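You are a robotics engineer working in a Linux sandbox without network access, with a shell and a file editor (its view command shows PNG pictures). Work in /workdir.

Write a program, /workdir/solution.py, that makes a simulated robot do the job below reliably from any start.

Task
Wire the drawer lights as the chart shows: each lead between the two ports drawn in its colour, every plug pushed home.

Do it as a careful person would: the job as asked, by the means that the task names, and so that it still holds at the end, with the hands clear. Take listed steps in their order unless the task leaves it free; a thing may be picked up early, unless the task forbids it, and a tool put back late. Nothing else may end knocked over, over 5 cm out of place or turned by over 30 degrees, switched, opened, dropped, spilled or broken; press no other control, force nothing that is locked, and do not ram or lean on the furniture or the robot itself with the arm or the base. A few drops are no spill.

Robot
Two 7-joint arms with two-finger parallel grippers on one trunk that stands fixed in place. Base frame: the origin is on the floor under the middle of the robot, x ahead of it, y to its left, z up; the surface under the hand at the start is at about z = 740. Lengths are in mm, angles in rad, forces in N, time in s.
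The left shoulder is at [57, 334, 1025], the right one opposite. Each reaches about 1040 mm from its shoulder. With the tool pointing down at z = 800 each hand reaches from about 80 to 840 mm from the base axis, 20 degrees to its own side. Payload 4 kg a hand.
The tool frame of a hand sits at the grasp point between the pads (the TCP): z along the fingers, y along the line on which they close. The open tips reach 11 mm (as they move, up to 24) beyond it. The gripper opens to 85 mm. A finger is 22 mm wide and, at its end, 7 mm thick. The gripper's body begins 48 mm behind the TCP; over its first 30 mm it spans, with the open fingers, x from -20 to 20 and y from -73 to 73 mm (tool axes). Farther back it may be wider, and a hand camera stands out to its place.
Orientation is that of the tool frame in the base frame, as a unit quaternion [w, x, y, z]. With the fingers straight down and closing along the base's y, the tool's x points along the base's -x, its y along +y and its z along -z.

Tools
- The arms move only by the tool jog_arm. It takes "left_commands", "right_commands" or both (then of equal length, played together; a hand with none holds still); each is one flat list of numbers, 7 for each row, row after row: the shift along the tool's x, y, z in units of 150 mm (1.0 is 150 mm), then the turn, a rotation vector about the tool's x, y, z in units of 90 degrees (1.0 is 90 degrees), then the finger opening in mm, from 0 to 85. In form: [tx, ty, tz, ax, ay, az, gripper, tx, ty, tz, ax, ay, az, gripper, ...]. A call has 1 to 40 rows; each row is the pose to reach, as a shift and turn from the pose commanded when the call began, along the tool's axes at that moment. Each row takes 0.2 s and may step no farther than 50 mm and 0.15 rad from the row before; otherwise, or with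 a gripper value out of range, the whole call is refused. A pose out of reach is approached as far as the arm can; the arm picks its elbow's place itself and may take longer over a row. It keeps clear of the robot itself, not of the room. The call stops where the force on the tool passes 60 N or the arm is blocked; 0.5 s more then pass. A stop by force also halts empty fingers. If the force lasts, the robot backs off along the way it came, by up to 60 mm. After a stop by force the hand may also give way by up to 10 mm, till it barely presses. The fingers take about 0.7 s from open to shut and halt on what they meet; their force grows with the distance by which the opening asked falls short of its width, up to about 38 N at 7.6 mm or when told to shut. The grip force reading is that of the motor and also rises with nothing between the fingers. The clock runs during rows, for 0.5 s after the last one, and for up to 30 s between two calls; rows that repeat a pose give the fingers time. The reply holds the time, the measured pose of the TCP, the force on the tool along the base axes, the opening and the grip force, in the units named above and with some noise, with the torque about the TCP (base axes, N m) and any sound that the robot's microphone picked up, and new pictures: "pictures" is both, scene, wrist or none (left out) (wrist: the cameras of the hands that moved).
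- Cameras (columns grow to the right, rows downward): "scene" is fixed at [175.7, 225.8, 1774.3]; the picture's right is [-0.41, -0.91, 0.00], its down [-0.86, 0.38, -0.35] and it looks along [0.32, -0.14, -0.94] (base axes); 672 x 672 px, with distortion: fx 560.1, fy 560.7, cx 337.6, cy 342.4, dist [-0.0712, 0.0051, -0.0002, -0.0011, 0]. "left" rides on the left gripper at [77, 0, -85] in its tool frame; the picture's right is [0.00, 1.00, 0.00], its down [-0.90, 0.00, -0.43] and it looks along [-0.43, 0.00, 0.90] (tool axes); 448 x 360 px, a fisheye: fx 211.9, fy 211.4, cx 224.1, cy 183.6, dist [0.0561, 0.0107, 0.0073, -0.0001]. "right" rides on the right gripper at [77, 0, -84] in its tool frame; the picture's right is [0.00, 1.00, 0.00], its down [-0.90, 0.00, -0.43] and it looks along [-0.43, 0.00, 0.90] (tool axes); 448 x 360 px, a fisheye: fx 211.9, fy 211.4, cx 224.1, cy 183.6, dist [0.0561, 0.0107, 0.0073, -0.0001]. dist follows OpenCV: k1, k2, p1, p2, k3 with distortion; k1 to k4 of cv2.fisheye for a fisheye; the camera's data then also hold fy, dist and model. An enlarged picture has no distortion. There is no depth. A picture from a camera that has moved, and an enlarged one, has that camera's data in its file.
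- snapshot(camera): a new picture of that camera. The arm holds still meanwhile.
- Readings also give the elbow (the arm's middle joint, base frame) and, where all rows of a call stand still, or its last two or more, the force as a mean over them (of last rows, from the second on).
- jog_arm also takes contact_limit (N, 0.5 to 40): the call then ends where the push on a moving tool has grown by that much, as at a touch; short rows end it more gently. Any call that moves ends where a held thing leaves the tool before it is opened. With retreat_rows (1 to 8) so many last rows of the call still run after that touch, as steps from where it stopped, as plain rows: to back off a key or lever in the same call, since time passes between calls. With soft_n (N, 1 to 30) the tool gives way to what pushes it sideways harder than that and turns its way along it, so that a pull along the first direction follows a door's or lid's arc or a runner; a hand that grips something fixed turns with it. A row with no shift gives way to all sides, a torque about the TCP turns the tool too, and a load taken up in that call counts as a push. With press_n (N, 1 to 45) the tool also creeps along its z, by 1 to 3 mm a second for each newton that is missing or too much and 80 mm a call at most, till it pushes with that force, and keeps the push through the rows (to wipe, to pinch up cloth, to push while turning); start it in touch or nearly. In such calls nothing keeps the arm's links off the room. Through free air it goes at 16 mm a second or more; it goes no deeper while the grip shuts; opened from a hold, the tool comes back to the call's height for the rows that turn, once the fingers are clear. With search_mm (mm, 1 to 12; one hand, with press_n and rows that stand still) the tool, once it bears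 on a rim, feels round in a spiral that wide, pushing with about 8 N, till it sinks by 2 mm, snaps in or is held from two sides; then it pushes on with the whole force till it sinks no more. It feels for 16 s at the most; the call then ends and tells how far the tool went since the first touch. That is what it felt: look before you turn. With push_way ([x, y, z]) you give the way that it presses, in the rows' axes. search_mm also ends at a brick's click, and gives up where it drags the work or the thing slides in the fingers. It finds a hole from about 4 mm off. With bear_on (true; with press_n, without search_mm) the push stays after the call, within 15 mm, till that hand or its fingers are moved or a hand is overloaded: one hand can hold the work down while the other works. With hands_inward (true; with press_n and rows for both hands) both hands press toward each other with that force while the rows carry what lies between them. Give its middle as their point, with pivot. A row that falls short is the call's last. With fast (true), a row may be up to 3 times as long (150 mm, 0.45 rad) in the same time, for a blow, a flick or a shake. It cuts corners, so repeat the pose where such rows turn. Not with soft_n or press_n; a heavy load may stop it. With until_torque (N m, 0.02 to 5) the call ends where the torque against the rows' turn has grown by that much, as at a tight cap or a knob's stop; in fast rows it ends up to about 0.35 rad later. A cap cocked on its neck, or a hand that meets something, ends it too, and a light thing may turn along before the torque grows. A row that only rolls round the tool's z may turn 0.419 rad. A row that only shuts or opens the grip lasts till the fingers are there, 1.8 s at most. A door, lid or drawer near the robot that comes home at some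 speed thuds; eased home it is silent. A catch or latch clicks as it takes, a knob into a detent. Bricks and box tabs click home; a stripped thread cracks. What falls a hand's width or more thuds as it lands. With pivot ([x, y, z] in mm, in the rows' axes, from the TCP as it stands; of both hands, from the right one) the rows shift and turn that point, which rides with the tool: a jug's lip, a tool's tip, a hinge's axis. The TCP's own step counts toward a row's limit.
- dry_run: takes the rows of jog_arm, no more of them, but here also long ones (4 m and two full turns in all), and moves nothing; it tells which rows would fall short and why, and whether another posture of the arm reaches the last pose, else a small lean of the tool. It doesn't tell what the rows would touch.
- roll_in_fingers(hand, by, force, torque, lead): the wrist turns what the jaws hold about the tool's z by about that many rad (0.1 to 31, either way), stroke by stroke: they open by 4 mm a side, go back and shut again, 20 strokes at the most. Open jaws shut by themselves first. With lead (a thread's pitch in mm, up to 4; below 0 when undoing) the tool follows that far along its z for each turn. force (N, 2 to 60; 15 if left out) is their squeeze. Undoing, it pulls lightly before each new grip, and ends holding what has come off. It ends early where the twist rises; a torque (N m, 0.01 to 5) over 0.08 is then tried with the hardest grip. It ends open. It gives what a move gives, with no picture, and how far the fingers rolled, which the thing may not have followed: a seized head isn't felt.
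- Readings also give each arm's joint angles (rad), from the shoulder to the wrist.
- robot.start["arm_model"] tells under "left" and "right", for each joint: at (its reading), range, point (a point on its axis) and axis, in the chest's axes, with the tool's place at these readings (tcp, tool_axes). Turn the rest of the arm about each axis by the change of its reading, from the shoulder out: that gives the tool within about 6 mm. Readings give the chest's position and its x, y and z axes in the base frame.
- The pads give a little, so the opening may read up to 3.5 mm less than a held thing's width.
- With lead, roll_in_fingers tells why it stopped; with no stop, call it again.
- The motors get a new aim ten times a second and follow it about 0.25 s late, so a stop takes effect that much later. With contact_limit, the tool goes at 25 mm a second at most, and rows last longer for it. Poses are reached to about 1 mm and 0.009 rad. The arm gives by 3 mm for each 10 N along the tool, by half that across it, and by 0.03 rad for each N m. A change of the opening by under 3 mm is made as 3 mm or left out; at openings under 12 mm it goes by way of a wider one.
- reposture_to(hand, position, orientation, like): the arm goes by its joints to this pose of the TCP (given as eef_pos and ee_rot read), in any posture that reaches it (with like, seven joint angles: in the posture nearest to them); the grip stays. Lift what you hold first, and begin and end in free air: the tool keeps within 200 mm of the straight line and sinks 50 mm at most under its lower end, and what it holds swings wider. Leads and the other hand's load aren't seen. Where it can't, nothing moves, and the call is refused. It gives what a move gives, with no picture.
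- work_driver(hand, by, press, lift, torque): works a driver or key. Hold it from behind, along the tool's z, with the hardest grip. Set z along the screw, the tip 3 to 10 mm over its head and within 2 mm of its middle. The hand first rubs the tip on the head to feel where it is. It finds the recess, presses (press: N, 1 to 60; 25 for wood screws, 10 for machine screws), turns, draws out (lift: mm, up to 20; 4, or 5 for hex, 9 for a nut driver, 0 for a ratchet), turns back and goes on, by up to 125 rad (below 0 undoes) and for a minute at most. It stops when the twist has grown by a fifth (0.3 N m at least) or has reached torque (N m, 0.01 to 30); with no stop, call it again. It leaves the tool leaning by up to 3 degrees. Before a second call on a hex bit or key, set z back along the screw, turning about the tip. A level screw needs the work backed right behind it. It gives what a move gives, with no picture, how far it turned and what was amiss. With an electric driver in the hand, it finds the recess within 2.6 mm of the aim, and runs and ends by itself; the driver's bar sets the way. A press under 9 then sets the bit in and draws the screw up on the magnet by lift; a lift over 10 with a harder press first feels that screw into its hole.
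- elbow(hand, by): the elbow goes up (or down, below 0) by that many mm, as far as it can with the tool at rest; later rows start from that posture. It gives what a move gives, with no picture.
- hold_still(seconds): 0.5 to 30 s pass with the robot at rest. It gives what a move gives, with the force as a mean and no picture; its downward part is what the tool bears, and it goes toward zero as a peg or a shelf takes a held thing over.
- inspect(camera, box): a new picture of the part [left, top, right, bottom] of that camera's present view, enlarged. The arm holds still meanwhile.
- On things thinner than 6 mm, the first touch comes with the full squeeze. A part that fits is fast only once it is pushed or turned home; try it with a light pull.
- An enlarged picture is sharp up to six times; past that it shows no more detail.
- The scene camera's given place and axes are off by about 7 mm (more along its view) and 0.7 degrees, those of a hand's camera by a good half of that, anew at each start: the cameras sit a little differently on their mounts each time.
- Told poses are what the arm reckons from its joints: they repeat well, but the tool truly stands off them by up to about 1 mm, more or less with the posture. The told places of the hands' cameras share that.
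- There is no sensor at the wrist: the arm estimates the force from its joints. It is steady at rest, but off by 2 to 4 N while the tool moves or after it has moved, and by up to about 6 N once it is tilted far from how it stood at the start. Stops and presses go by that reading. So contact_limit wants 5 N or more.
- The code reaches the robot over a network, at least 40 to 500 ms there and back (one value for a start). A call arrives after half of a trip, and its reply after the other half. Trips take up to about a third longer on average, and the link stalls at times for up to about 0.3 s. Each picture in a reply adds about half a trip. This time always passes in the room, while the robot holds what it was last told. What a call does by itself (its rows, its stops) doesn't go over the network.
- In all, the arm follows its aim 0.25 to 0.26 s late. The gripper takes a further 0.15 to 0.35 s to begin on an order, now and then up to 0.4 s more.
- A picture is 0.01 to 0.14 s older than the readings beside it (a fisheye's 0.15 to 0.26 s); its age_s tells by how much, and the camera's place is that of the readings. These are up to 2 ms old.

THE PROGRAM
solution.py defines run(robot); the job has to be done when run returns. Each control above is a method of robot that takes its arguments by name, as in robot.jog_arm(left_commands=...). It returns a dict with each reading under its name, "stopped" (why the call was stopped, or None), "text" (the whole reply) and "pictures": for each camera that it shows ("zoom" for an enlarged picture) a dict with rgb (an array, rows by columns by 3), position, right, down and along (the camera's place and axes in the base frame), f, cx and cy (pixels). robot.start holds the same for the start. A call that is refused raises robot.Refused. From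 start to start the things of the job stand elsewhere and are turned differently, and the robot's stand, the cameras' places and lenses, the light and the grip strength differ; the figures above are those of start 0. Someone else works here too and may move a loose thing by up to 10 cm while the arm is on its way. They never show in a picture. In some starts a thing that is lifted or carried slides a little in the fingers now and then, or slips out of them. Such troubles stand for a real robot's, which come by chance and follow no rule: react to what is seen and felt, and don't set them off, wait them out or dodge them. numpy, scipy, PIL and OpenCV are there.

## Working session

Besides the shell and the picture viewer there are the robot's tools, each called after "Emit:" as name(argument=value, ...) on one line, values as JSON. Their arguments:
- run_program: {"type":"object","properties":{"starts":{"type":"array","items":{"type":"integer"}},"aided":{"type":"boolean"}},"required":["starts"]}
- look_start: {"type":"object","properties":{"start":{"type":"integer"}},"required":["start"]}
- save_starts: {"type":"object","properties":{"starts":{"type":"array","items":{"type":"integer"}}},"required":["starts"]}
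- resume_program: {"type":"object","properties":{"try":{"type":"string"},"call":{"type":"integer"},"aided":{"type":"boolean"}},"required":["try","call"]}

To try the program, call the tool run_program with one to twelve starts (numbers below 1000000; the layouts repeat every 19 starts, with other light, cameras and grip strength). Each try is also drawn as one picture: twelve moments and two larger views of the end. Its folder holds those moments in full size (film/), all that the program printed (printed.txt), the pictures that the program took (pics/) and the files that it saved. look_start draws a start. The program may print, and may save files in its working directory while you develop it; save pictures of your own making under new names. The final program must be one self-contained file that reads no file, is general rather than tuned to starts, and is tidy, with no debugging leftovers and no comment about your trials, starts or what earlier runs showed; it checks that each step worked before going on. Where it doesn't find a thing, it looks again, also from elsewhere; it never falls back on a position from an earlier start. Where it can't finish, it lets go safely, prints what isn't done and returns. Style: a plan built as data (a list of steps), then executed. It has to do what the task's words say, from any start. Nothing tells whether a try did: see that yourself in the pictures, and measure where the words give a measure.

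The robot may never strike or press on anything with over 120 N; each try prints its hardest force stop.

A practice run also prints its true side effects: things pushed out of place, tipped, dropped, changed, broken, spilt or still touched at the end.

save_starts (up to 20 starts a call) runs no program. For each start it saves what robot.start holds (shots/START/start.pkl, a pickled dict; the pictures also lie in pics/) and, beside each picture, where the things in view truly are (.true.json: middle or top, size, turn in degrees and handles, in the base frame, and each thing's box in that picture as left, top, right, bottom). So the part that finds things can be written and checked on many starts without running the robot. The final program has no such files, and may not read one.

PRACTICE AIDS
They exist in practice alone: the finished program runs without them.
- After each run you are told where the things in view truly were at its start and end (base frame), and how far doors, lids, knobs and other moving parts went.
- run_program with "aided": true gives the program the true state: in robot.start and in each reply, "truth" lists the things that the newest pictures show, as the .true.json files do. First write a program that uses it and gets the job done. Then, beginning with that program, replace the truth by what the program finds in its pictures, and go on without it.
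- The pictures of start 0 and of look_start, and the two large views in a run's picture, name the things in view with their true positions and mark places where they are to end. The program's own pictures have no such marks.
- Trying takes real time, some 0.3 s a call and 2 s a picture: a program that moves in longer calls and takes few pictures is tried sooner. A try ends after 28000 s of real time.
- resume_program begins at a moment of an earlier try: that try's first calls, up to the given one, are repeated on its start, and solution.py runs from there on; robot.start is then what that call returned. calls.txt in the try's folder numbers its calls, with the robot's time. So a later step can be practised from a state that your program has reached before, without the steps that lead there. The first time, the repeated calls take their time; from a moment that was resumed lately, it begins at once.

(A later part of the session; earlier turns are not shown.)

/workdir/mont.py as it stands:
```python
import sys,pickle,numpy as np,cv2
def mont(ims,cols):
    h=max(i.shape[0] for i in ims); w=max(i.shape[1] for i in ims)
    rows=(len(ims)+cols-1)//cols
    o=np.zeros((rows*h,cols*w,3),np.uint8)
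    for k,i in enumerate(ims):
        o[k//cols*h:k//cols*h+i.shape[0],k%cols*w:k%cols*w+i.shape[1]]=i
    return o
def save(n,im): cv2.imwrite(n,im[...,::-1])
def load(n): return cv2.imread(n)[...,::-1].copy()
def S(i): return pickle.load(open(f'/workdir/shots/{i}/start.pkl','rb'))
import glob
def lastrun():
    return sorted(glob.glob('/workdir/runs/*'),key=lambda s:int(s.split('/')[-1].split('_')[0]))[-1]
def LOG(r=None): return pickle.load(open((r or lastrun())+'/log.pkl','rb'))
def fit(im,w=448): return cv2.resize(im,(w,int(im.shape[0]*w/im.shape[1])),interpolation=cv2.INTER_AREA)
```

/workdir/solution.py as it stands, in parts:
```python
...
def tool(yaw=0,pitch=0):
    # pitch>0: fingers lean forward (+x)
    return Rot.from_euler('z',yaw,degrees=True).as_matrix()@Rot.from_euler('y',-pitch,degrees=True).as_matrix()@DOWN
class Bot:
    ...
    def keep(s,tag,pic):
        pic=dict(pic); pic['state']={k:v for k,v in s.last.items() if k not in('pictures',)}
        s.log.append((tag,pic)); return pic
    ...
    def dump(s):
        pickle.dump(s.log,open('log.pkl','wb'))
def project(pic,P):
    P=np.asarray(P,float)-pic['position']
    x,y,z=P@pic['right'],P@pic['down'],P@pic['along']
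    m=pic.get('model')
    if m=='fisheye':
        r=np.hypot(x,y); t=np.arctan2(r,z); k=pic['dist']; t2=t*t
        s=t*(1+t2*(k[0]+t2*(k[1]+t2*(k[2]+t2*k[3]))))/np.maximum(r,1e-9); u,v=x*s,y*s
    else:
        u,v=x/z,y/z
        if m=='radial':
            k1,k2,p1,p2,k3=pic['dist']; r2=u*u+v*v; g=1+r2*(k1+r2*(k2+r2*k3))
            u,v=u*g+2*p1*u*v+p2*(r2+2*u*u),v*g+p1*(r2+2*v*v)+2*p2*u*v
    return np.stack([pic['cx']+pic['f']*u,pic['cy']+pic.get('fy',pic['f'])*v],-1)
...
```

```bash
cd /workdir; mkdir -p src; cat > src/a_head.py <<'E'
"""Wire the drawer lights as the chart shows.

The hand cameras are calibrated on the ports of the rail, the chart is read, and a plan (a list of
steps) is made from it.  For each port a plug of its colour is then found, picked from the table,
measured in the fingers, aimed at the port, pushed home and checked.

Lengths are in mm, forces in N and angles in degrees.
"""
import itertools
from collections import Counter, namedtuple

import cv2
import numpy as np
from scipy import ndimage
from scipy.optimize import least_squares
from scipy.spatial.transform import Rotation

UP = np.array([0.0, 0.0, 1.0])
TABLE_Z = 740.0
PORT_HEIGHT = 35.0                    # of the ports over the table
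HOLE_RADIUS, RING_RADIUS = 3.3, 7.7   # a port is a dark hole in a pale ring


class Trouble(Exception):
    """A step did not work; it may be tried again."""


# ---------------------------------------------------------------- geometry

def unit(v):
    return v / np.linalg.norm(v, axis=-1, keepdims=True)


def wrap(angle):
    return (angle + 180.0) % 360.0 - 180.0


def heading(yaw, rise=0.0):
    """The direction that is turned left from x by yaw and climbs by rise."""
    yaw, rise = np.radians([yaw, rise])
    return np.array([np.cos(yaw) * np.cos(rise), np.sin(yaw) * np.cos(rise), np.sin(rise)])


def yaw_of(v):
    return float(np.degrees(np.arctan2(v[1], v[0])))


def rise_of(v):
    return float(np.degrees(np.arctan2(v[2], np.hypot(v[0], v[1]))))


class Pose(namedtuple("Pose", "at yaw pitch roll", defaults=(0.0, 0.0, 0.0))):
    """A pose of the tool.  With no angles the fingers point down and the camera looks along x;
    pitch swings the fingertips forward, roll swings them to the left."""

    @property
    def axes(self):
        turn = Rotation.from_euler("ZXY", [self.yaw, self.roll, -self.pitch], degrees=True)
        return turn.as_matrix() @ np.diag([-1.0, 1.0, -1.0])

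    def shifted(self, by):
        return self._replace(at=self.at + by)

    def at_height(self, z):
        return self._replace(at=np.array([self.at[0], self.at[1], z]))

    def toward(self, other, part):
        return Pose(*(a + part * (b - a) for a, b in zip(self, other)))

    def putting(self, point, where):
        """The same orientation, placed so that a point of the tool frame lies at where."""
        return self._replace(at=np.asarray(where, float) - self.axes @ point)


def read_pose(position, quaternion):
    w, x, y, z = quaternion
    axes = Rotation.from_quat([x, y, z, w]).as_matrix() @ np.diag([-1.0, 1.0, -1.0])
    yaw, roll, pitch = Rotation.from_matrix(axes).as_euler("ZXY", degrees=True)
    return Pose(np.array(position, float), yaw, -pitch, roll)


class View:
    """An enlarged picture and its pinhole camera, corrected by the error of the camera's mount."""

    def __init__(self, picture, mount):
        self.picture = picture
        self.rgb = picture["rgb"]
        told = np.array([picture["right"], picture["down"], picture["along"]], float).T
        self.at = np.array(picture["position"], float) + told @ mount[:3]
        self.axes = told @ Rotation.from_rotvec(mount[3:], degrees=True).as_matrix()
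        self.f = picture["f"]
        self.middle = np.array([picture["cx"], picture["cy"]]) - 0.5

    def project(self, points):
        local = (points - self.at) @ self.axes
        return self.middle + self.f * local[..., :2] / np.maximum(local[..., 2:], 1e-3)

    def rays(self, pixels):
        flat = (np.asarray(pixels, float) - self.middle) / self.f
        return unit(np.concatenate([flat, np.ones_like(flat[..., :1])], axis=-1) @ self.axes.T)

    def on_plane(self, pixels, point, normal):
        rays = self.rays(pixels)
        return self.at + rays * (((point - self.at) @ normal) / (rays @ normal))[..., None]

    def sees(self, points):
        pixels = self.project(points)
        return np.all((pixels >= 0) & (pixels <= np.array(self.rgb.shape[1::-1]) - 1), axis=-1)

    def sample(self, image, points):
        """The values of an image of this view at a two-dimensional array of points in space."""
        pixels = self.project(points).astype(np.float32)
        return cv2.remap(image, pixels[..., 0], pixels[..., 1], cv2.INTER_LINEAR,
                         borderMode=cv2.BORDER_REPLICATE)

E
cat > src/b_arm.py <<'E'

# ---------------------------------------------------------------- the arms

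class Arm:
    """One arm with its gripper and its camera."""

    WRIST = 310.0                  # from the TCP back to the middle of the wrist
    REACH = (275.0, 700.0)         # comfortable distances from the shoulder to the wrist

    def __init__(self, robot, name):
        self.robot, self.name = robot, name
        self.side = 1.0 if name == "left" else -1.0
        self.reply = robot.start
        self.aim = self.pose
        self.grip = 85.0
        self.mount = np.zeros(6)
        self.home = Pose(np.array([400.0, self.side * 330.0, TABLE_Z + 300.0]))
        self.shoulder = np.array(robot.start["chest position"]) + robot.start["arm_model"][name]["point"][1]
        self.lens = robot.start["pictures"][name]
        lens_axes = np.array([self.lens["right"], self.lens["down"], self.lens["along"]]).T
        self.camera_at = (self.lens["position"] - self.aim.at) @ self.aim.axes
        self.camera_axes = self.aim.axes.T @ lens_axes

    def reading(self, what):
        return self.reply[f"{self.name}_{what}"]

    @property
    def pose(self):
        return read_pose(self.reading("eef_pos"), self.reading("ee_rot"))

    def overreach(self, pose):
        """By how far a pose lies outside the arm's comfortable reach."""
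        span = np.linalg.norm(pose.at - self.WRIST * pose.axes[:, 2] - self.shoulder)
        return max(0.0, self.REACH[0] - span, span - self.REACH[1])

    def jog(self, poses, **options):
        """One call of jog_arm through these poses.  Its rows count from the pose last commanded."""
        axes, rows = self.aim.axes, []
        for pose in poses:
            turn = Rotation.from_matrix(axes.T @ pose.axes).as_rotvec(degrees=True)
            rows += [*((pose.at - self.aim.at) @ axes / 150.0), *(turn / 90.0), self.grip]
        self.reply = self.robot.jog_arm(**{f"{self.name}_commands": [float(v) for v in rows]}, **options)
        self.aim = self.pose if self.reply["stopped"] else poses[-1]
        return not self.reply["stopped"]

    def rows_through(self, stations, step):
        rows, last = [], self.aim
        for pose in stations:
            turn = Rotation.from_matrix(last.axes.T @ pose.axes).magnitude()
            turn = max(turn, np.radians(sum(abs(a - b) for a, b in zip(last[1:], pose[1:]))))
            count = int(np.ceil(max(np.linalg.norm(pose.at - last.at) / step, turn / 0.14, 1)))
            rows += [last.toward(pose, (k + 1) / count) for k in range(count)]
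            last = pose
        return rows

    def move(self, *stations, step=45.0, grip=None, wait=1):
        """Go through the stations in free air and make sure that the last one is reached."""
        self.grip = self.grip if grip is None else grip
        rows = self.rows_through(stations, step) + [stations[-1]] * wait
        for first in range(0, len(rows), 40):
            if not self.jog(rows[first:first + 40]):
                raise Trouble(f"the {self.name} arm was stopped: {self.reply['stopped']}")
        pose = self.pose
        off = Rotation.from_matrix(pose.axes.T @ self.aim.axes).magnitude()
        if np.linalg.norm(pose.at - self.aim.at) > 4.0 or off > 0.04:
            self.aim = pose
            raise Trouble(f"the {self.name} arm fell short of {np.round(stations[-1].at)}")
        self.aim = self.aim.toward(pose._replace(yaw=self.aim.yaw + wrap(pose.yaw - self.aim.yaw)), 0.3)

    def travel(self, pose, over=TABLE_Z + 120.0, grip=None):
        """Go to a pose with the hand empty, keeping over the things on the table."""
        start = self.aim
        if np.linalg.norm((pose.at - start.at)[:2]) < 15.0 and abs(pose.yaw - start.yaw) < 15.0:
            return self.move(pose, grip=grip)
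        lifted = [p.at_height(over) for p in (start, pose) if p.at[2] < over]
        self.move(*lifted, pose, grip=grip)

    def take_working_posture(self):
        """Go home with the wrist turned over: from there the tool can swivel far to both sides."""
        self.travel(self.home)
        x, y, z, w = Rotation.from_matrix(self.home.axes).as_quat()
        self.reply = self.robot.reposture_to(
            hand=self.name, position=[float(v) for v in self.home.at], orientation=[w, x, y, z],
            like=[-0.7, 0.3, -0.9, 1.8, -2.8, -1.25, -0.3])
        self.aim = self.pose

    def facing(self, target, distance, pose, dip=0.0):
        """The pose with that orientation from which the camera sees the target at that distance,
        dip degrees under the middle of its picture."""
        sight = self.camera_axes @ np.array([0.0, np.sin(np.radians(dip)), np.cos(np.radians(dip))])
        return pose.putting(self.camera_at + self.mount_shift + distance * sight, target)

    @property
    def mount_shift(self):
        return self.camera_axes @ self.mount[:3]

    def zoom(self, box):
        picture = self.robot.inspect(camera=self.name, box=[float(v) for v in box])["pictures"]["zoom"]
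        return View(picture, self.mount)

    def look_at(self, target, radius):
        """An enlarged picture of what lies within the radius round the target."""
        pose, lens = self.pose, self.lens
        x, y, z = ((target - pose.at) @ pose.axes - self.camera_at - self.mount_shift) @ self.camera_axes
        angle = np.arctan2(np.hypot(x, y), z)
        bent = angle * (1.0 + sum(k * angle ** (2 * n + 2) for n, k in enumerate(lens["dist"])))
        middle = np.array([lens["cx"], lens["cy"]]) + lens["f"] * bent * unit(np.array([x, y]) + 1e-9)
        half = max(37.0, lens["f"] * np.arctan2(radius, np.linalg.norm([x, y, z])))
        size = np.array(lens["rgb"].shape[1::-1]) - 1.0
        middle = np.clip(middle, 20.0, size - 20.0)
        return self.zoom([*np.maximum(middle - half, 0.0), *np.minimum(middle + half, size)])

E
cat > src/c_ports.py <<'E'

# ---------------------------------------------------------------- the rail and its ports

def circle(radius, count, across):
    angles = np.linspace(0.0, 2.0 * np.pi, count, endpoint=False)[:, None]
    return radius * (np.cos(angles) * across + np.sin(angles) * UP)


def hole_middle(view, grey, near, inward):
    """The middle of the dark hole close to a point, in the upright plane through that point."""
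    across = np.cross(UP, inward)
    u, v = np.meshgrid(np.arange(-5.0, 5.01, 0.125), np.arange(-5.0, 5.01, 0.125))
    radius = np.hypot(u, v)
    for _ in range(4):
        patch = view.sample(grey, near + u[..., None] * across + v[..., None] * UP)
        dark, pale = np.median(patch[radius < 1.5]), np.median(patch[(radius > 4.4) & (radius < 5.0)])
        weight = np.clip(2.0 * (pale - patch) / max(pale - dark, 1.0) - 0.5, 0.0, 1.0) * (radius < 5.0) + 1e-6
        near = near + across * np.average(u, weights=weight) + UP * np.average(v, weights=weight)
    return near


def port_likeness(view, grey, points, inward):
    """For each point, up to 1: how cleanly a dark hole in a pale ring shows there."""
    across = np.cross(UP, inward)
    hole = view.sample(grey, points[:, None] + np.vstack([circle(r, 8, across) for r in (0.6, 1.5)]))
    ring = view.sample(grey, points[:, None] + np.vstack([circle(r, 16, across) for r in (4.9, 6.2)]))
    contrast = ring.mean(axis=1) - hole.mean(axis=1)
    margin = np.percentile(ring, 6, axis=1) - hole.max(axis=1)
    whole = view.sees(points[:, None] + circle(RING_RADIUS, 8, across)).all(axis=1)
    return margin / np.maximum(contrast, 1.0) * (contrast > 0.25 * ring.mean(axis=1) + 5.0) * whole


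def find_ports(view, inward):
    """The ports in a picture, placed as if they were at their usual height."""
    grey = cv2.GaussianBlur(view.rgb.astype(np.float32).mean(axis=2), (0, 0), 0.6)
    spots = []
    for size in (1.2, 2.0, 3.3, 5.5, 9.0):
        dip = cv2.GaussianBlur(grey, (0, 0), 1.8 * size) - cv2.GaussianBlur(grey, (0, 0), size)
        spots.append(np.argwhere((dip == ndimage.maximum_filter(dip, int(3 * size) | 1)) & (dip > 3.0))[:, ::-1])
    spots = np.vstack(spots)
    spots = spots[view.rays(spots)[:, 2] < -0.2]
    if not len(spots):
        return []
    points = view.on_plane(spots, (TABLE_Z + PORT_HEIGHT) * UP, UP)
    ports = []
    for point in points[port_likeness(view, grey, points, inward) > 0.2]:
        if all(np.linalg.norm(point - port) > 8.0 for port in ports):
            point = hole_middle(view, grey, point, inward)
            if port_likeness(view, grey, point[None], inward)[0] > 0.6:
                ports.append(point)
    return ports


class Rail:
    """The line on which the ports lie.  Places are given as (before, along): how far before the
    ports' faces, and how far to the left."""

    def __init__(self, points):
        points = np.array(points)
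        self.origin = points.mean(axis=0)
        self.yaw = -np.degrees(np.arctan(np.polyfit(points[:, 1], points[:, 0], 1)[0]))
        self.inward, self.leftward = heading(self.yaw), heading(self.yaw + 90.0)
        self.table = self.origin[2] - PORT_HEIGHT

    def before(self, point):
        return (self.origin - point) @ self.inward

    def along(self, point):
        return point @ self.leftward

    def place(self, before, along, height):
        """The point at that place and that height over the table."""
        point = self.origin - before * self.inward + (along - self.along(self.origin)) * self.leftward
        return point + (height - PORT_HEIGHT) * UP


def longest_row(points, tolerance):
    """The most points that lie on one line across the robot's front."""
    best = []
    for a, b in itertools.combinations(points, 2):
        if abs(a[1] - b[1]) > max(30.0, 3.0 * abs(a[0] - b[0])):
            normal = unit(np.cross(UP, b - a))
            row = [p for p in points if abs((p - a) @ normal) < tolerance]
            best = max(best, row, key=len)
    return best


def glimpse_rail(arm):
    """Find the rail roughly, from afar."""
    for x, y, height in ((400, 170, 200), (500, 120, 170), (330, 100, 200), (500, 270, 170), (580, 170, 200)):
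        arm.travel(Pose(np.array([x, arm.side * y, TABLE_Z + height]), pitch=15.0))
        row = longest_row(find_ports(arm.zoom([134, 140, 314, 320]), heading(0.0)), 4.0)
        if len(row) >= 3:
            return Rail(row)
    raise Trouble("the rail of ports was not found")


def adjust(sightings, guesses):
    """Bundle adjustment: the error of the camera's mount and the places of the ports."""
    def misfit(x):
        places, out = x[6:].reshape(-1, 3), [x[:3] / 20.0, x[3:6] / 2.0]
        for picture, numbers, pixels in sightings:
            view = View(picture, x[:6])
            scale = np.linalg.norm(places[numbers] - view.at, axis=1, keepdims=True) / view.f
            out.append(((view.project(places[numbers]) - pixels) * scale).ravel())
        return np.concatenate(out + [0.1 * (places[:, 2] - np.median(places[:, 2]))])

    fit = least_squares(misfit, np.concatenate([np.zeros(6), np.ravel(guesses)]), loss="soft_l1", f_scale=0.3)
    return fit.x[:6], fit.x[6:].reshape(-1, 3)


def survey_rail(arm, stride=110.0):
    """Look along the rail as far as the arm reaches, calibrate its camera and return the ports seen."""
    rail = glimpse_rail(arm)
    arm.mount = np.zeros(6)
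    sightings, guesses = [], []

    def station(along, yaw=0.0, pitch=15.0, distance=190.0):
        return arm.facing(rail.place(0.0, along, PORT_HEIGHT), distance, Pose(None, rail.yaw + yaw, pitch))

    def observe(pose, half):
        arm.travel(pose, over=TABLE_Z + 100.0)
        view = arm.zoom([224 - half, 184 - half, 224 + half, 184 + half])
        seen = [p for p in find_ports(view, rail.inward) if abs(rail.before(p)) < 30.0]
        numbers = []
        for point in seen:
            gaps = [abs(rail.along(point - guess)) for guess in guesses] + [18.0]
            numbers.append(int(np.argmin(gaps)))
            if numbers[-1] == len(guesses):
                guesses.append(point)
        if seen:
            sightings.append((view.picture, numbers, view.project(np.array(seen))))
        return seen

    centre = rail.along(rail.origin)
    for way in (arm.side, -arm.side):
        along = centre if way == arm.side else centre + way * stride
        while arm.side * along > -130.0 and not arm.overreach(station(along, pitch=22.0)):
            seen = observe(station(along, pitch=22.0 if arm.overreach(station(along)) else 15.0), 125)
            if len(guesses) >= 3:
                rail = Rail(longest_row(guesses, 8.0))
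            if not any(way * (rail.along(p) - along) > 10.0 for p in seen):
                break
            along += way * stride
    middle = min((rail.along(g) for g in guesses), key=lambda along: abs(along - arm.side * 130.0))
    for yaw, pitch, distance in ((30, 25, 170), (30, 2, 200), (-30, 2, 200), (-30, 25, 170), (0, 28, 240)):
        observe(station(middle, yaw, pitch, distance), 90)
    arm.mount, places = adjust(sightings, guesses)
    counts = Counter(number for _, numbers, _ in sightings for number in numbers)
    return longest_row([place for number, place in enumerate(places) if counts[number] > 1], 3.0)

E
cat > dev_rec.py <<'E'

class _Rec:
    def __init__(s,r): s.r=r; s.start=r.start; s.Refused=r.Refused; s.log=[('start',{},s.strip(r.start))]
    def strip(s,r):
        r=dict(r); r['pictures']={k:{a:(b if a!='rgb' else cv2.imencode('.png',b)[1]) for a,b in p.items()} for k,p in (r.get('pictures') or {}).items()}; return r
    def __getattr__(s,n):
        def f(**kw):
            try: r=getattr(s.r,n)(**kw)
            except s.r.Refused as e:
                s.log.append((n,kw,{'refused':str(e)})); raise
            s.log.append((n,kw,s.strip(r))); return r
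        return f
_run=run
def run(robot):
    import pickle,builtins
    rec=_Rec(robot); globals()['REC']=rec
    globals()['print']=lambda *a,**k: builtins.print(f'[{len(rec.log)-1}]',*a,file=open('dev.txt','a'),**k)
    try: _run(rec)
    finally: pickle.dump(rec.log,open('rec.pkl','wb'))
E
cat > e6.py <<'E'
def run(robot):
    arms=[Arm(robot,n) for n in('left','right')]
    for a in arms: a.travel(a.home)
    for a in arms:
        a.take_working_posture(); print(a.name,a.reading('joint angles'),a.reading('elbow'),a.reply['clock'],a.reply['stopped'])
    for a in arms:
        P=np.array(sorted(survey_rail(a),key=lambda p:-p[1])); print(a.name,'mount',a.mount.round(2)); print(P.round(1).T)
        rail=Rail(P)
        a.travel(Pose(rail.place(150,a.side*150,110)))
        a.zoom([110,170,338,330])
        a.move(a.aim,grip=0,wait=5); a.zoom([187,200,261,274]); a.move(a.aim,grip=85,wait=5)
        for al in ((200,480) if a.side>0 else (0,-250)):
            a.travel(Pose(rail.place(150,al if al<400 else P[0,1]-80,245))); a.zoom([94,0,354,240])
        if a.side>0:
            a.travel(Pose(rail.place(100,120,380),pitch=15)); a.zoom([94,60,354,300])
        a.travel(a.home)
E
cat src/a_head.py src/b_arm.py src/c_ports.py e6.py dev_rec.py > solution.py
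```

```text
(no output)
```

Emit:
run_program(starts=[6,10,7], aided=true)

```text
start 6: the program ran to its end; ended at 109 s after 72 calls; force stops 0; side effects: none; picture: runs/007_start6/film.png
truly, at the start (base frame, mm): orange lead middle [395.0, 66.0, 743.0]; orange plug middle [493.0, 114.0, 746.0], turned -76.0 degrees; orange plug middle [505.0, 70.0, 746.0], turned -76.0 degrees; red lead middle [296.0, 316.0, 744.0]; red plug middle [406.0, 323.0, 746.0], turned -99.0 degrees; red plug middle [399.0, 278.0, 747.0], turned -99.0 degrees; yellow lead middle [311.0, -74.0, 744.0]; yellow plug middle [422.0, -84.0, 746.0], turned -108.0 degrees; yellow plug middle [401.0, -139.0, 746.0], turned -113.0 degrees; blue lead middle [376.0, 273.0, 743.0]; blue plug middle [485.0, 279.0, 746.0], turned -99.0 degrees; blue plug middle [478.0, 233.0, 746.0], turned -99.0 degrees; green lead middle [394.0, -354.0, 743.0]; green plug middle [500.0, -327.0, 746.0], turned -88.0 degrees; green plug middle [502.0, -373.0, 746.0], turned -88.0 degrees; purple lead middle [274.0, -73.0, 746.0]
truly, at the end (base frame, mm): orange lead middle [395.0, 66.0, 743.0]; orange plug middle [493.0, 114.0, 746.0], turned -76.0 degrees; orange plug middle [505.0, 70.0, 746.0], turned -76.0 degrees; red lead middle [296.0, 316.0, 744.0]; red plug middle [406.0, 323.0, 746.0], turned -99.0 degrees; red plug middle [399.0, 278.0, 747.0], turned -99.0 degrees; yellow lead middle [311.0, -74.0, 744.0]; yellow plug middle [422.0, -84.0, 746.0], turned -108.0 degrees; yellow plug middle [401.0, -139.0, 746.0], turned -113.0 degrees; blue lead middle [376.0, 273.0, 743.0]; blue plug middle [485.0, 279.0, 746.0], turned -99.0 degrees; blue plug middle [478.0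, 233.0, 746.0], turned -99.0 degrees; green lead middle [394.0, -354.0, 743.0]; green plug middle [500.0, -327.0, 746.0], turned -88.0 degrees; green plug middle [502.0, -373.0, 746.0], turned -88.0 degrees; purple lead middle [274.0, -73.0, 746.0]

start 10: the program ran to its end; ended at 138 s after 76 calls; force stops 0; side effects: none; picture: runs/007_start10/film.png
truly, at the start (base frame, mm): orange lead middle [551.0, 267.0, 743.0]; orange plug middle [660.0, 277.0, 746.0], turned -97.0 degrees; orange plug middle [655.0, 232.0, 746.0], turned -97.0 degrees; red lead middle [435.0, 456.0, 743.0]; red plug middle [541.0, 487.0, 746.0], turned -86.0 degrees; red plug middle [543.0, 441.0, 746.0], turned -86.0 degrees; yellow lead middle [456.0, 29.0, 743.0]; yellow plug middle [562.0, 53.0, 746.0], turned -89.0 degrees; yellow plug middle [563.0, 7.0, 747.0], turned -89.0 degrees; blue lead middle [522.0, 348.0, 743.0]; blue plug middle [621.0, 395.0, 746.0], turned -77.0 degrees; blue plug middle [631.0, 350.0, 746.0], turned -77.0 degrees; green lead middle [526.0, -233.0, 743.0]; green plug middle [630.0, -199.0, 746.0], turned -84.0 degrees; green plug middle [635.0, -245.0, 746.0], turned -84.0 degrees; purple lead middle [469.0, 219.0, 743.0]
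truly, at the end (base frame, mm): orange lead middle [551.0, 267.0, 743.0]; orange plug middle [660.0, 277.0, 746.0], turned -97.0 degrees; orange plug middle [655.0, 232.0, 746.0], turned -97.0 degrees; red lead middle [435.0, 456.0, 743.0]; red plug middle [541.0, 487.0, 746.0], turned -86.0 degrees; red plug middle [543.0, 441.0, 746.0], turned -86.0 degrees; yellow lead middle [456.0, 29.0, 743.0]; yellow plug middle [562.0, 53.0, 746.0], turned -89.0 degrees; yellow plug middle [563.0, 7.0, 747.0], turned -89.0 degrees; blue lead middle [522.0, 348.0, 743.0]; blue plug middle [621.0, 395.0, 746.0], turned -77.0 degrees; blue plug middle [631.0, 350.0, 746.0], turned -77.0 degrees; green lead middle [526.0, -233.0, 743.0]; green plug middle [630.0, -199.0, 746.0], turned -84.0 degrees; green plug middle [635.0, -245.0, 746.0], turned -84.0 degrees; purple lead middle [469.0, 219.0, 743.0]

start 7: the program ran to its end; ended at 109 s after 76 calls; force stops 0; side effects: none; picture: runs/007_start7/film.png
truly, at the start (base frame, mm): orange lead middle [400.0, 241.0, 743.0]; orange plug middle [506.0, 260.0, 746.0], turned -88.0 degrees; orange plug middle [508.0, 214.0, 746.0], turned -88.0 degrees; red lead middle [303.0, 451.0, 743.0]; red plug middle [346.0, 550.0, 746.0], turned -39.0 degrees; red plug middle [392.0, 521.0, 746.0], turned -41.0 degrees; yellow lead middle [305.0, -1.0, 743.0]; yellow plug middle [412.0, 24.0, 746.0], turned -89.0 degrees; yellow plug middle [413.0, -22.0, 746.0], turned -89.0 degrees; blue lead middle [318.0, 381.0, 744.0]; blue plug middle [421.0, 328.0, 746.0], turned -124.0 degrees; blue plug middle [390.0, 314.0, 746.0], turned -114.0 degrees; green lead middle [402.0, -258.0, 743.0]; green plug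 middle [494.0, -200.0, 746.0], turned -70.0 degrees; green plug middle [510.0, -243.0, 746.0], turned -70.0 degrees; purple lead middle [339.0, 161.0, 743.0]
truly, at the end (base frame, mm): orange lead middle [400.0, 241.0, 743.0]; orange plug middle [506.0, 260.0, 746.0], turned -88.0 degrees; orange plug middle [508.0, 214.0, 746.0], turned -88.0 degrees; red lead middle [303.0, 451.0, 743.0]; red plug middle [346.0, 550.0, 746.0], turned -39.0 degrees; red plug middle [392.0, 521.0, 746.0], turned -41.0 degrees; yellow lead middle [305.0, -1.0, 743.0]; yellow plug middle [412.0, 24.0, 746.0], turned -89.0 degrees; yellow plug middle [413.0, -22.0, 746.0], turned -89.0 degrees; blue lead middle [318.0, 381.0, 744.0]; blue plug middle [421.0, 328.0, 746.0], turned -124.0 degrees; blue plug middle [390.0, 314.0, 746.0], turned -114.0 degrees; green lead middle [402.0, -258.0, 743.0]; green plug middle [494.0, -200.0, 746.0], turned -70.0 degrees; green plug middle [510.0, -243.0, 746.0], turned -70.0 degrees; purple lead middle [339.0, 161.0, 743.0]
```

```bash
cd /workdir; cat >> mont.py <<'E'
def REC(r):
    L=pickle.load(open(f'/workdir/runs/{r}/rec.pkl','rb'))
    return L
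def pic(e,k='zoom'):
    p=dict(e[2]['pictures'][k]); p['rgb']=cv2.imdecode(p['rgb'],1); return p
def tag(im,t):
    im=im.copy(); cv2.putText(im,str(t),(4,16),0,.55,(0,0,0),3); cv2.putText(im,str(t),(4,16),0,.55,(255,255,0),1); return im
E
for s in 6 10 7; do cat runs/007_start$s/dev.txt; done; python3 -c "
from mont import *
ims=[]
for s in (6,10,7):
    L=REC(f'007_start{s}')
    print('max elbow y',max(e[2]['left_elbow'][1] for e in L if 'left_elbow' in e[2]))
    z=[(i,e) for i,e in enumerate(L) if e[0]=='inspect']
    l=[x for x in z if x[1][1]['camera']=='left']
    ims+=[tag(fit(pic(e)['rgb'],380),i) for i,e in [l[0],l[1],l[-5],l[-2],l[-1]]]
save('v/a.png',mont(ims,5))
"
```

```text
[4] left [-0.792, 0.176, -0.92, 1.761, -2.993, -1.274, -0.161] [103.0, 384.0, 1439.9] 17.5 None
[6] right [-0.813, 0.192, -0.956, 1.754, -2.979, -1.283, -0.182] [105.9, -390.1, 1439.0] 29.9 None
[28] left mount [ 4.52  1.16 -2.88 -0.34 -0.21 -0.22]
[28] [[554.4 554.8 555.5 554.9 554.9 554.9 554.4]
 [375.3 300.1 255.5 175.5 130.5  52.5 -14.2]
 [775.3 775.2 774.8 775.  775.1 775.3 775.7]]
[62] right mount [-0.02  0.28 -0.71  0.13 -0.16  0.28]
[62] [[ 554.7  554.4  554.5  554.4  554.6  554.6  554.7  553.9  553.6]
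 [  52.   -14.9  -84.8 -126.7 -168.8 -210.8 -252.9 -324.8 -391.4]
 [ 775.9  776.1  776.   776.   775.7  775.7  775.7  776.3  776.7]]
[4] left [-0.789, 0.182, -0.922, 1.756, -2.99, -1.279, -0.164] [103.9, 385.9, 1439.9] 17.9 None
[6] right [-0.789, 0.18, -0.92, 1.759, -2.99, -1.276, -0.164] [103.8, -385.1, 1440.0] 31.8 None
[32] left mount [ 2.19 -0.32 -6.17  0.13  0.09 -0.02]
[32] [[ 704.5  704.7  704.9  705.1  704.8  704.6  704.7  704.9  704.7  704.4
   704.5  704.7]
 [ 525.1  450.3  405.3  325.2  280.2  201.9  134.9   64.9   23.2  -19.
   -60.9 -103. ]
 [ 773.9  773.7  773.5  773.3  773.6  773.5  773.5  773.4  773.6  774.
   773.9  773.7]]
[66] right mount [-0.49  0.28  1.17  0.02 -0.07 -0.25]
[66] [[ 705.2  705.2  704.9  704.7  704.7  704.8  705.3]
 [  65.3   23.2  -18.6  -60.8 -102.7 -174.6 -241.8]
 [ 773.9  773.8  774.1  774.3  774.2  774.   773.6]]
[4] left [-0.798, 0.18, -0.932, 1.759, -2.986, -1.276, -0.171] [103.0, 386.2, 1439.9] 18.5 None
[6] right [-0.824, 0.185, -0.96, 1.761, -2.983, -1.274, -0.176] [102.8, -388.9, 1438.9] 30.9 None
[32] left mount [ 6.41 -0.13 -6.46 -1.04  0.05  0.02]
[32] [[555.3 555.7 554.8 554.3 554.8 554.2 554.2 554.3 554.6 554.8 554.9]
 [525.  449.9 405.4 325.  280.  201.7 134.8  65.1  23.3 -18.6 -60.6]
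 [772.9 772.2 773.3 773.9 773.  773.2 773.3 773.1 772.9 772.6 772.4]]
[66] right mount [ 0.03 -0.31  1.16 -0.63 -0.03  0.14]
[66] [[ 555.   554.7  554.3  554.   553.9  553.7  554. ]
 [  65.7   23.5  -18.5  -60.5 -102.4 -174.3 -241. ]
 [ 774.1  774.4  774.6  774.6  774.5  774.7  775. ]]
max elbow y 501.1
max elbow y 587.0
max elbow y 606.0
```

View /workdir/v/a.png

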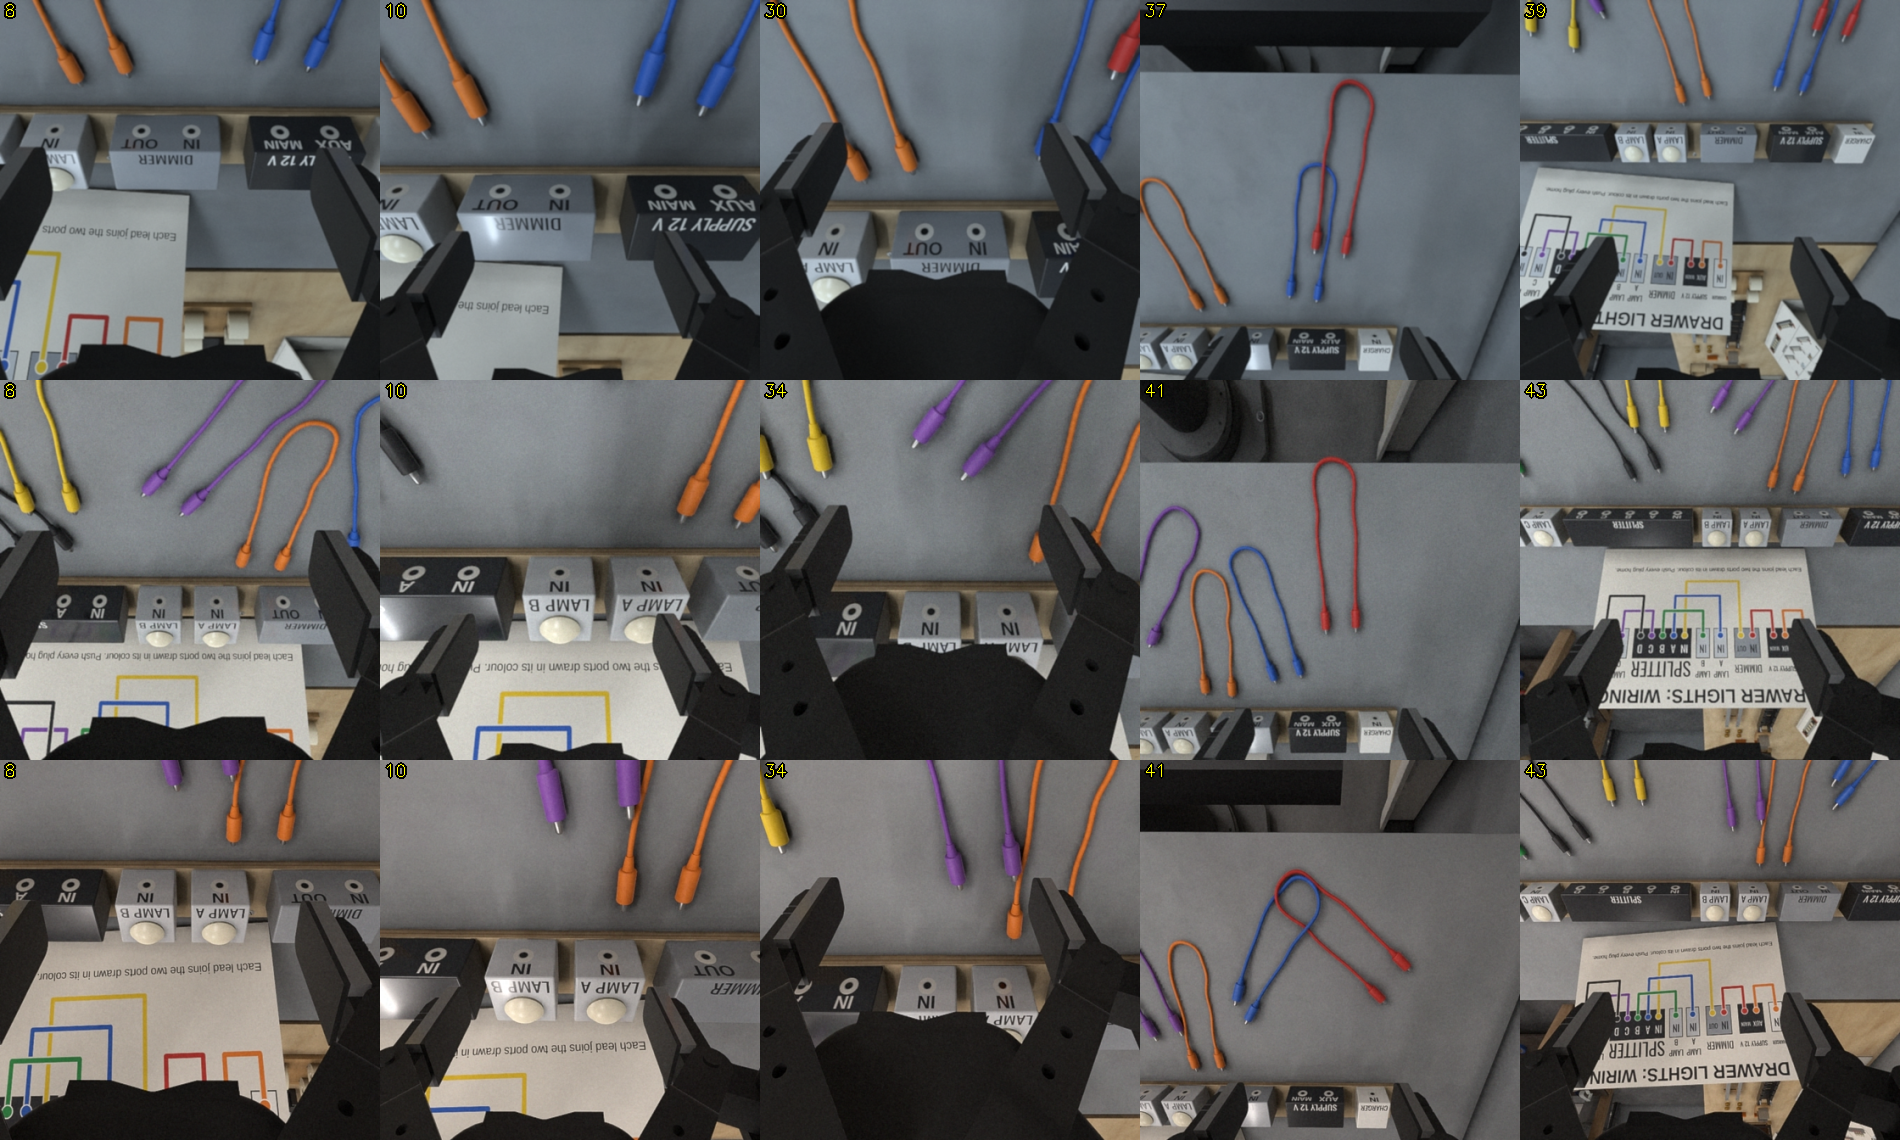

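```bash
cd /workdir; cat src/a_head.py src/b_arm.py src/c_ports.py > lib.py; cat > t2.py <<'E'
from mont import *
from lib import *
import re
ims=[]
for s in (6,10,7):
    L=REC(f'007_start{s}'); txt=open(f'runs/007_start{s}/dev.txt').read()
    for h in('left','right'):
        m=np.array([float(x) for x in re.search(h+r' mount \[(.*)\]',txt).group(1).split()])
        for i,e in enumerate(L):
            if e[0]=='inspect' and e[1]['camera']==h and e[1]['box'][0]==187:
                v=View(pic(e),m); r=L[i-1][2]; p=read_pose(r[h+'_eef_pos'],r[h+'_ee_rot']); im=v.rgb.copy()
                for y in(-7,0,7):
                    for z in(24,14,4):
                        q=v.project(p.at+p.axes@np.array([11,y,z])); cv2.circle(im,tuple(int(round(a)) for a in q),2,(255,0,0),-1)
                ims.append(tag(im[:300],f'{s} {h} {r[h+"_opening"]}'))
save('v/a.png',mont(ims,3))
E
python3 t2.py
```

```text
(no output)
```

View /workdir/v/a.png

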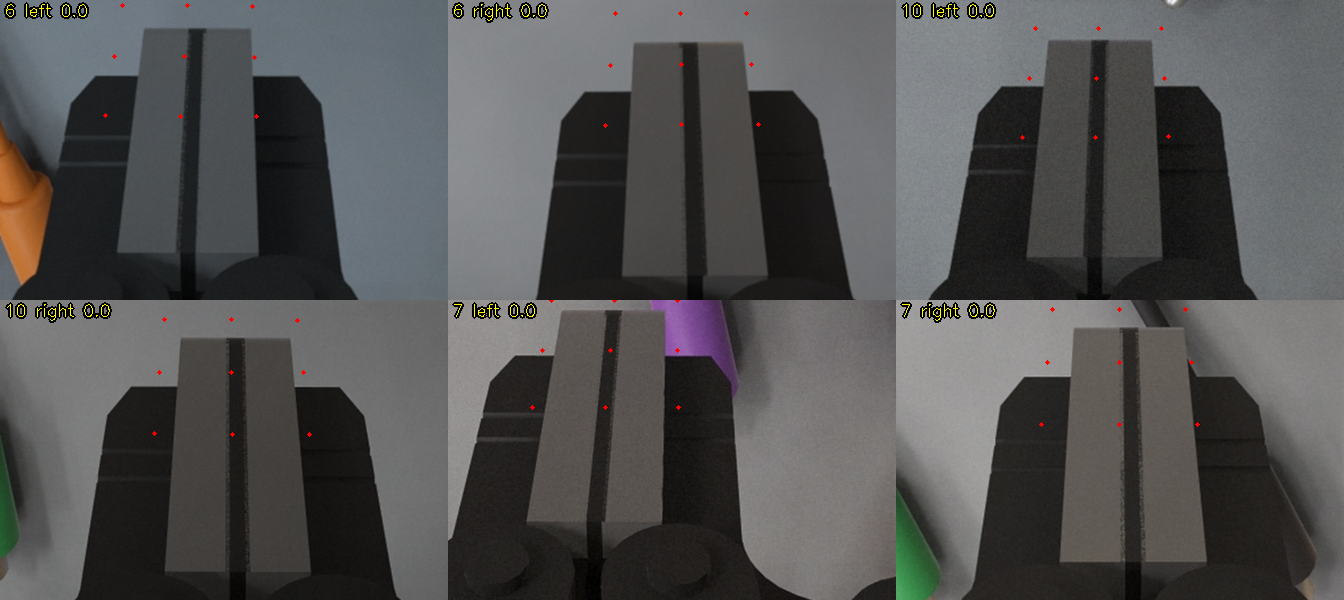

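```bash
cd /workdir; cat > e7.py <<'E'
def run(robot):
    arms=[Arm(robot,n) for n in('left','right')]
    for a in arms: a.travel(a.home)
    for a in arms: a.take_working_posture()
    truth=[t for t in robot.start['truth'] if 'plug' in t['name']]
    for a in arms:
        P=np.array(sorted(survey_rail(a),key=lambda p:-p[1])); print(a.name,'mount',a.mount.round(2)); print(P.round(1).T)
        rail=Rail(P)
        a.travel(Pose(rail.place(150,a.side*150,200)),grip=0)
        a.move(a.aim,grip=0,wait=3); a.zoom([187,200,261,274]); a.move(a.aim,grip=85,wait=5)
        if a.side>0:
            a.travel(a.facing(rail.place(-200,P[0,1]-380,130),450,Pose(None,0,35),dip=-8)); a.zoom([104,30,344,270])
        a.travel(Pose(rail.place(36,P[0 if a.side>0 else -1,1]+a.side*60,120)),grip=0)
        for g in(0,13,24,32):
            a.move(a.aim.at_height(772),grip=g,wait=4)
            a.jog(a.rows_through([a.aim.at_height(750)],2),contact_limit=6); print('touch',g,a.reading('opening'),a.reading('eef_pos'),a.reading('contact_force'),a.reply['stopped'])
        a.move(a.aim.at_height(850))
        for t in [t for t in truth if t['centre'][1]*a.side>100][:2]:
            C=np.array(t['centre'],float)+[0,0,.5]; yaw=t['yaw']+90; print('plug',a.name,t)
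            a.travel(a.facing(C,170,Pose(None,yaw,0),dip=-25)); a.look_at(C,45)
            a.move(Pose(C+[0,0,55],yaw)); a.look_at(C,35)
            a.travel(a.facing(C,170,Pose(None,yaw+a.side*60,5),dip=0)); a.look_at(C,35)
        a.travel(a.home,grip=85)
E
cat src/a_head.py src/b_arm.py src/c_ports.py e7.py dev_rec.py > solution.py
```

```text
(no output)
```

Emit:
run_program(starts=[2,15], aided=true)

```text
start 2: the program ran to its end; ended at 169 s after 108 calls; force stops 0; side effects: none; picture: runs/008_start2/film.png
truly, at the start (base frame, mm): orange lead middle [336.0, 185.0, 743.0]; orange plug middle [444.0, 199.0, 746.0], turned -95.0 degrees; orange plug middle [440.0, 153.0, 746.0], turned -95.0 degrees; red lead middle [453.0, 453.0, 743.0]; red plug middle [553.0, 497.0, 746.0], turned -78.0 degrees; red plug middle [562.0, 452.0, 746.0], turned -78.0 degrees; yellow lead middle [421.0, -101.0, 743.0]; yellow plug middle [499.0, -24.0, 746.0], turned -58.0 degrees; yellow plug middle [524.0, -63.0, 746.0], turned -58.0 degrees; blue lead middle [336.0, 359.0, 743.0]; blue plug middle [442.0, 334.0, 746.0], turned -116.0 degrees; blue plug middle [422.0, 292.0, 746.0], turned -116.0 degrees; green lead middle [364.0, -229.0, 743.0]; green plug middle [472.0, -208.0, 746.0], turned -92.0 degrees; green plug middle [470.0, -256.0, 746.0], turned -87.0 degrees; purple lead middle [373.0, 72.0, 743.0]
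truly, at the end (base frame, mm): orange lead middle [336.0, 185.0, 743.0]; orange plug middle [444.0, 199.0, 746.0], turned -95.0 degrees; orange plug middle [440.0, 153.0, 746.0], turned -95.0 degrees; red lead middle [453.0, 453.0, 743.0]; red plug middle [553.0, 497.0, 746.0], turned -78.0 degrees; red plug middle [562.0, 452.0, 746.0], turned -78.0 degrees; yellow lead middle [421.0, -101.0, 743.0]; yellow plug middle [499.0, -24.0, 746.0], turned -58.0 degrees; yellow plug middle [524.0, -63.0, 746.0], turned -58.0 degrees; blue lead middle [336.0, 359.0, 743.0]; blue plug middle [442.0, 334.0, 746.0], turned -116.0 degrees; blue plug middle [422.0, 292.0, 746.0], turned -116.0 degrees; green lead middle [364.0, -229.0, 743.0]; green plug middle [472.0, -208.0, 746.0], turned -92.0 degrees; green plug middle [470.0, -256.0, 746.0], turned -87.0 degrees; purple lead middle [373.0, 72.0, 743.0]

start 15: the program crashed; ended at 19 s after 6 calls; force stops 0; side effects: none; picture: runs/008_start15/film.png
truly, at the start (base frame, mm): orange lead middle [400.0, 86.0, 743.0]; orange plug middle [488.0, 150.0, 746.0], turned -67.0 degrees; orange plug middle [508.0, 109.0, 746.0], turned -67.0 degrees; red lead middle [251.0, 383.0, 743.0]; red plug middle [357.0, 409.0, 746.0], turned -88.0 degrees; red plug middle [358.0, 363.0, 746.0], turned -88.0 degrees; yellow lead middle [396.0, -106.0, 743.0]; yellow plug middle [488.0, -47.0, 746.0], turned -69.0 degrees; yellow plug middle [504.0, -90.0, 746.0], turned -69.0 degrees; blue lead middle [281.0, 182.0, 743.0]; blue plug middle [361.0, 256.0, 746.0], turned -60.0 degrees; blue plug middle [384.0, 216.0, 746.0], turned -60.0 degrees; green lead middle [338.0, -308.0, 743.0]; green plug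 middle [443.0, -275.0, 746.0], turned -84.0 degrees; green plug middle [447.0, -321.0, 746.0], turned -84.0 degrees; purple lead middle [341.0, 67.0, 744.0]
truly, at the end (base frame, mm): orange lead middle [400.0, 86.0, 743.0]; orange plug middle [488.0, 150.0, 746.0], turned -67.0 degrees; orange plug middle [508.0, 109.0, 746.0], turned -67.0 degrees; red lead middle [251.0, 383.0, 743.0]; red plug middle [357.0, 409.0, 746.0], turned -88.0 degrees; red plug middle [358.0, 363.0, 746.0], turned -88.0 degrees; yellow lead middle [396.0, -106.0, 743.0]; yellow plug middle [488.0, -47.0, 746.0], turned -69.0 degrees; yellow plug middle [504.0, -90.0, 746.0], turned -69.0 degrees; blue lead middle [281.0, 182.0, 743.0]; blue plug middle [361.0, 256.0, 746.0], turned -60.0 degrees; blue plug middle [384.0, 216.0, 746.0], turned -60.0 degrees; green lead middle [338.0, -308.0, 743.0]; green plug middle [443.0, -275.0, 746.0], turned -84.0 degrees; green plug middle [447.0, -321.0, 746.0], turned -84.0 degrees; purple lead middle [341.0, 67.0, 744.0]
Traceback (most recent call last):
  File "solution.py", line 419, in run
    try: _run(rec)
         ~~~~^^^^^
  File "solution.py", line 382, in run
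    for a in arms: a.take_working_posture()
                   ~~~~~~~~~~~~~~~~~~~~~~^^
  File "solution.py", line 197, in take_working_posture
    self.reply = self.robot.reposture_to(
                 ~~~~~~~~~~~~~~~~~~~~~~~^
  File "solution.py", line 409, in f
    try: r=getattr(s.r,n)(**kw)
           ~~~~~~~~~~~~~~^^^^^^
Refused: it found no way there; nothing moved
```

```bash
cd /workdir; cut -c1-200 runs/008_start2/dev.txt; python3 - <<'E'
import re
s=open('src/b_arm.py').read()
a=s.index('    def take_working_posture'); b=s.index('    def facing')
s=s[:a]+'''    def take_working_posture(self):
        """Turn the wrist over, so that the tool can swivel far to both sides.  That is done with
        the tool nearly in line with the forearm, where it hardly moves the hand."""
        for pitch, x in ((32.0, 500.0), (40.0, 540.0), (25.0, 460.0), (36.0, 560.0)):
            pose = Pose(np.array([x, self.side * 300.0, TABLE_Z + 220.0]), pitch=pitch)
            self.travel(pose)
            qx, qy, qz, qw = Rotation.from_matrix(pose.axes).as_quat()
            try:
                self.reply = self.robot.reposture_to(
                    hand=self.name, position=[float(v) for v in pose.at], orientation=[qw, qx, qy, qz],
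                    like=[-0.5, 0.25, -0.5, 2.2, -2.4, -0.3, -0.8])
            except self.robot.Refused:
                continue
            self.aim = self.pose
            self.travel(self.home)
            joints = self.reading("joint angles")
            if joints[1] > 0.0 > joints[5] and joints[4] < 0.0:
                return
        self.travel(self.home)

'''+s[b:]
open('src/b_arm.py','w').write(s)
s=open('e7.py').read()
s=s.replace("for a in arms: a.take_working_posture()","for a in arms: a.take_working_posture(); print(a.name,a.reading('joint angles'),a.reading('elbow'),a.reply['clock'])")
open('e7.py','w').write(s)
E
cat src/a_head.py src/b_arm.py src/c_ports.py e7.py dev_rec.py > solution.py
```

```text
[30] left mount [-1.69  4.37 -7.64  0.32 -0.04 -0.05]
[30] [[605.8 605.3 604.5 605.  605.2 604.8 605.  605.5 605.3]
 [474.3 399.3 354.2 274.1 229.4 151.4  84.4  14.6 -27.5]
 [774.8 775.3 776.2 775.5 774.9 775.5 775.2 774.8 775. ]]
[39] touch 0 0.0 [569.8, 534.4, 763.6] [0.7, -0.3, 2.0] stopped in row 8 (left hand): the force on the tool changed by as much as was asked; the commanded pose now lies on the row's line, as far along
[41] touch 13 12.8 [570.0, 534.2, 763.8] [0.4, -1.0, 1.0] stopped in row 7 (left hand): the force on the tool changed by as much as was asked; the commanded pose now lies on the row's line, as far alo
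[43] touch 24 24.1 [569.6, 534.2, 763.7] [-0.8, -0.7, 0.9] stopped in row 7 (left hand): the force on the tool changed by as much as was asked; the commanded pose now lies on the row's line, as far al
[45] touch 32 31.9 [568.9, 534.4, 763.0] [-0.5, -0.5, 1.0] stopped in row 7 (left hand): the force on the tool changed by as much as was asked; the commanded pose now lies on the row's line, as far al
[46] plug left {'name': 'orange plug', 'centre': [444.0, 199.0, 746.0], 'size': [13.0, 13.0, 46.0], 'yaw': -95.0, 'tilt': 90, 'foot_top_z': [740.0, 753.0]}
[52] plug left {'name': 'orange plug', 'centre': [440.0, 153.0, 746.0], 'size': [13.0, 13.0, 46.0], 'yaw': -95.0, 'tilt': 90, 'foot_top_z': [740.0, 753.0]}
[81] right mount [ 0.22  1.41 10.13  0.19 -0.07  0.67]
[81] [[ 606.1  605.9  605.8  605.6  605.6  605.3  605.1]
 [  13.6  -28.2  -70.3 -112.2 -154.1 -226.3 -293.1]
 [ 772.4  772.6  772.5  772.5  772.4  772.1  772.3]]
[88] touch 0 0.0 [569.0, -355.5, 763.9] [-0.3, -0.9, 1.2] stopped in row 7 (right hand): the force on the tool changed by as much as was asked; the commanded pose now lies on the row's line, as far al
[90] touch 13 12.8 [569.4, -355.5, 764.5] [-0.7, -1.1, 1.2] stopped in row 6 (right hand): the force on the tool changed by as much as was asked; the commanded pose now lies on the row's line, as far 
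[92] touch 24 24.1 [570.0, -355.6, 764.0] [-0.9, -0.1, 2.5] stopped in row 6 (right hand): the force on the tool changed by as much as was asked; the commanded pose now lies on the row's line, as far 
[94] touch 32 31.9 [569.6, -355.6, 763.4] [0.3, 0.2, 2.0] stopped in row 7 (right hand): the force on the tool changed by as much as was asked; the commanded pose now lies on the row's line, as far al
[95] plug right {'name': 'green plug', 'centre': [472.0, -208.0, 746.0], 'size': [13.0, 13.0, 46.0], 'yaw': -92.0, 'tilt': 90, 'foot_top_z': [740.0, 753.0]}
[101] plug right {'name': 'green plug', 'centre': [470.0, -256.0, 746.0], 'size': [13.0, 13.0, 46.0], 'yaw': -87.0, 'tilt': 90, 'foot_top_z': [740.0, 753.0]}
```

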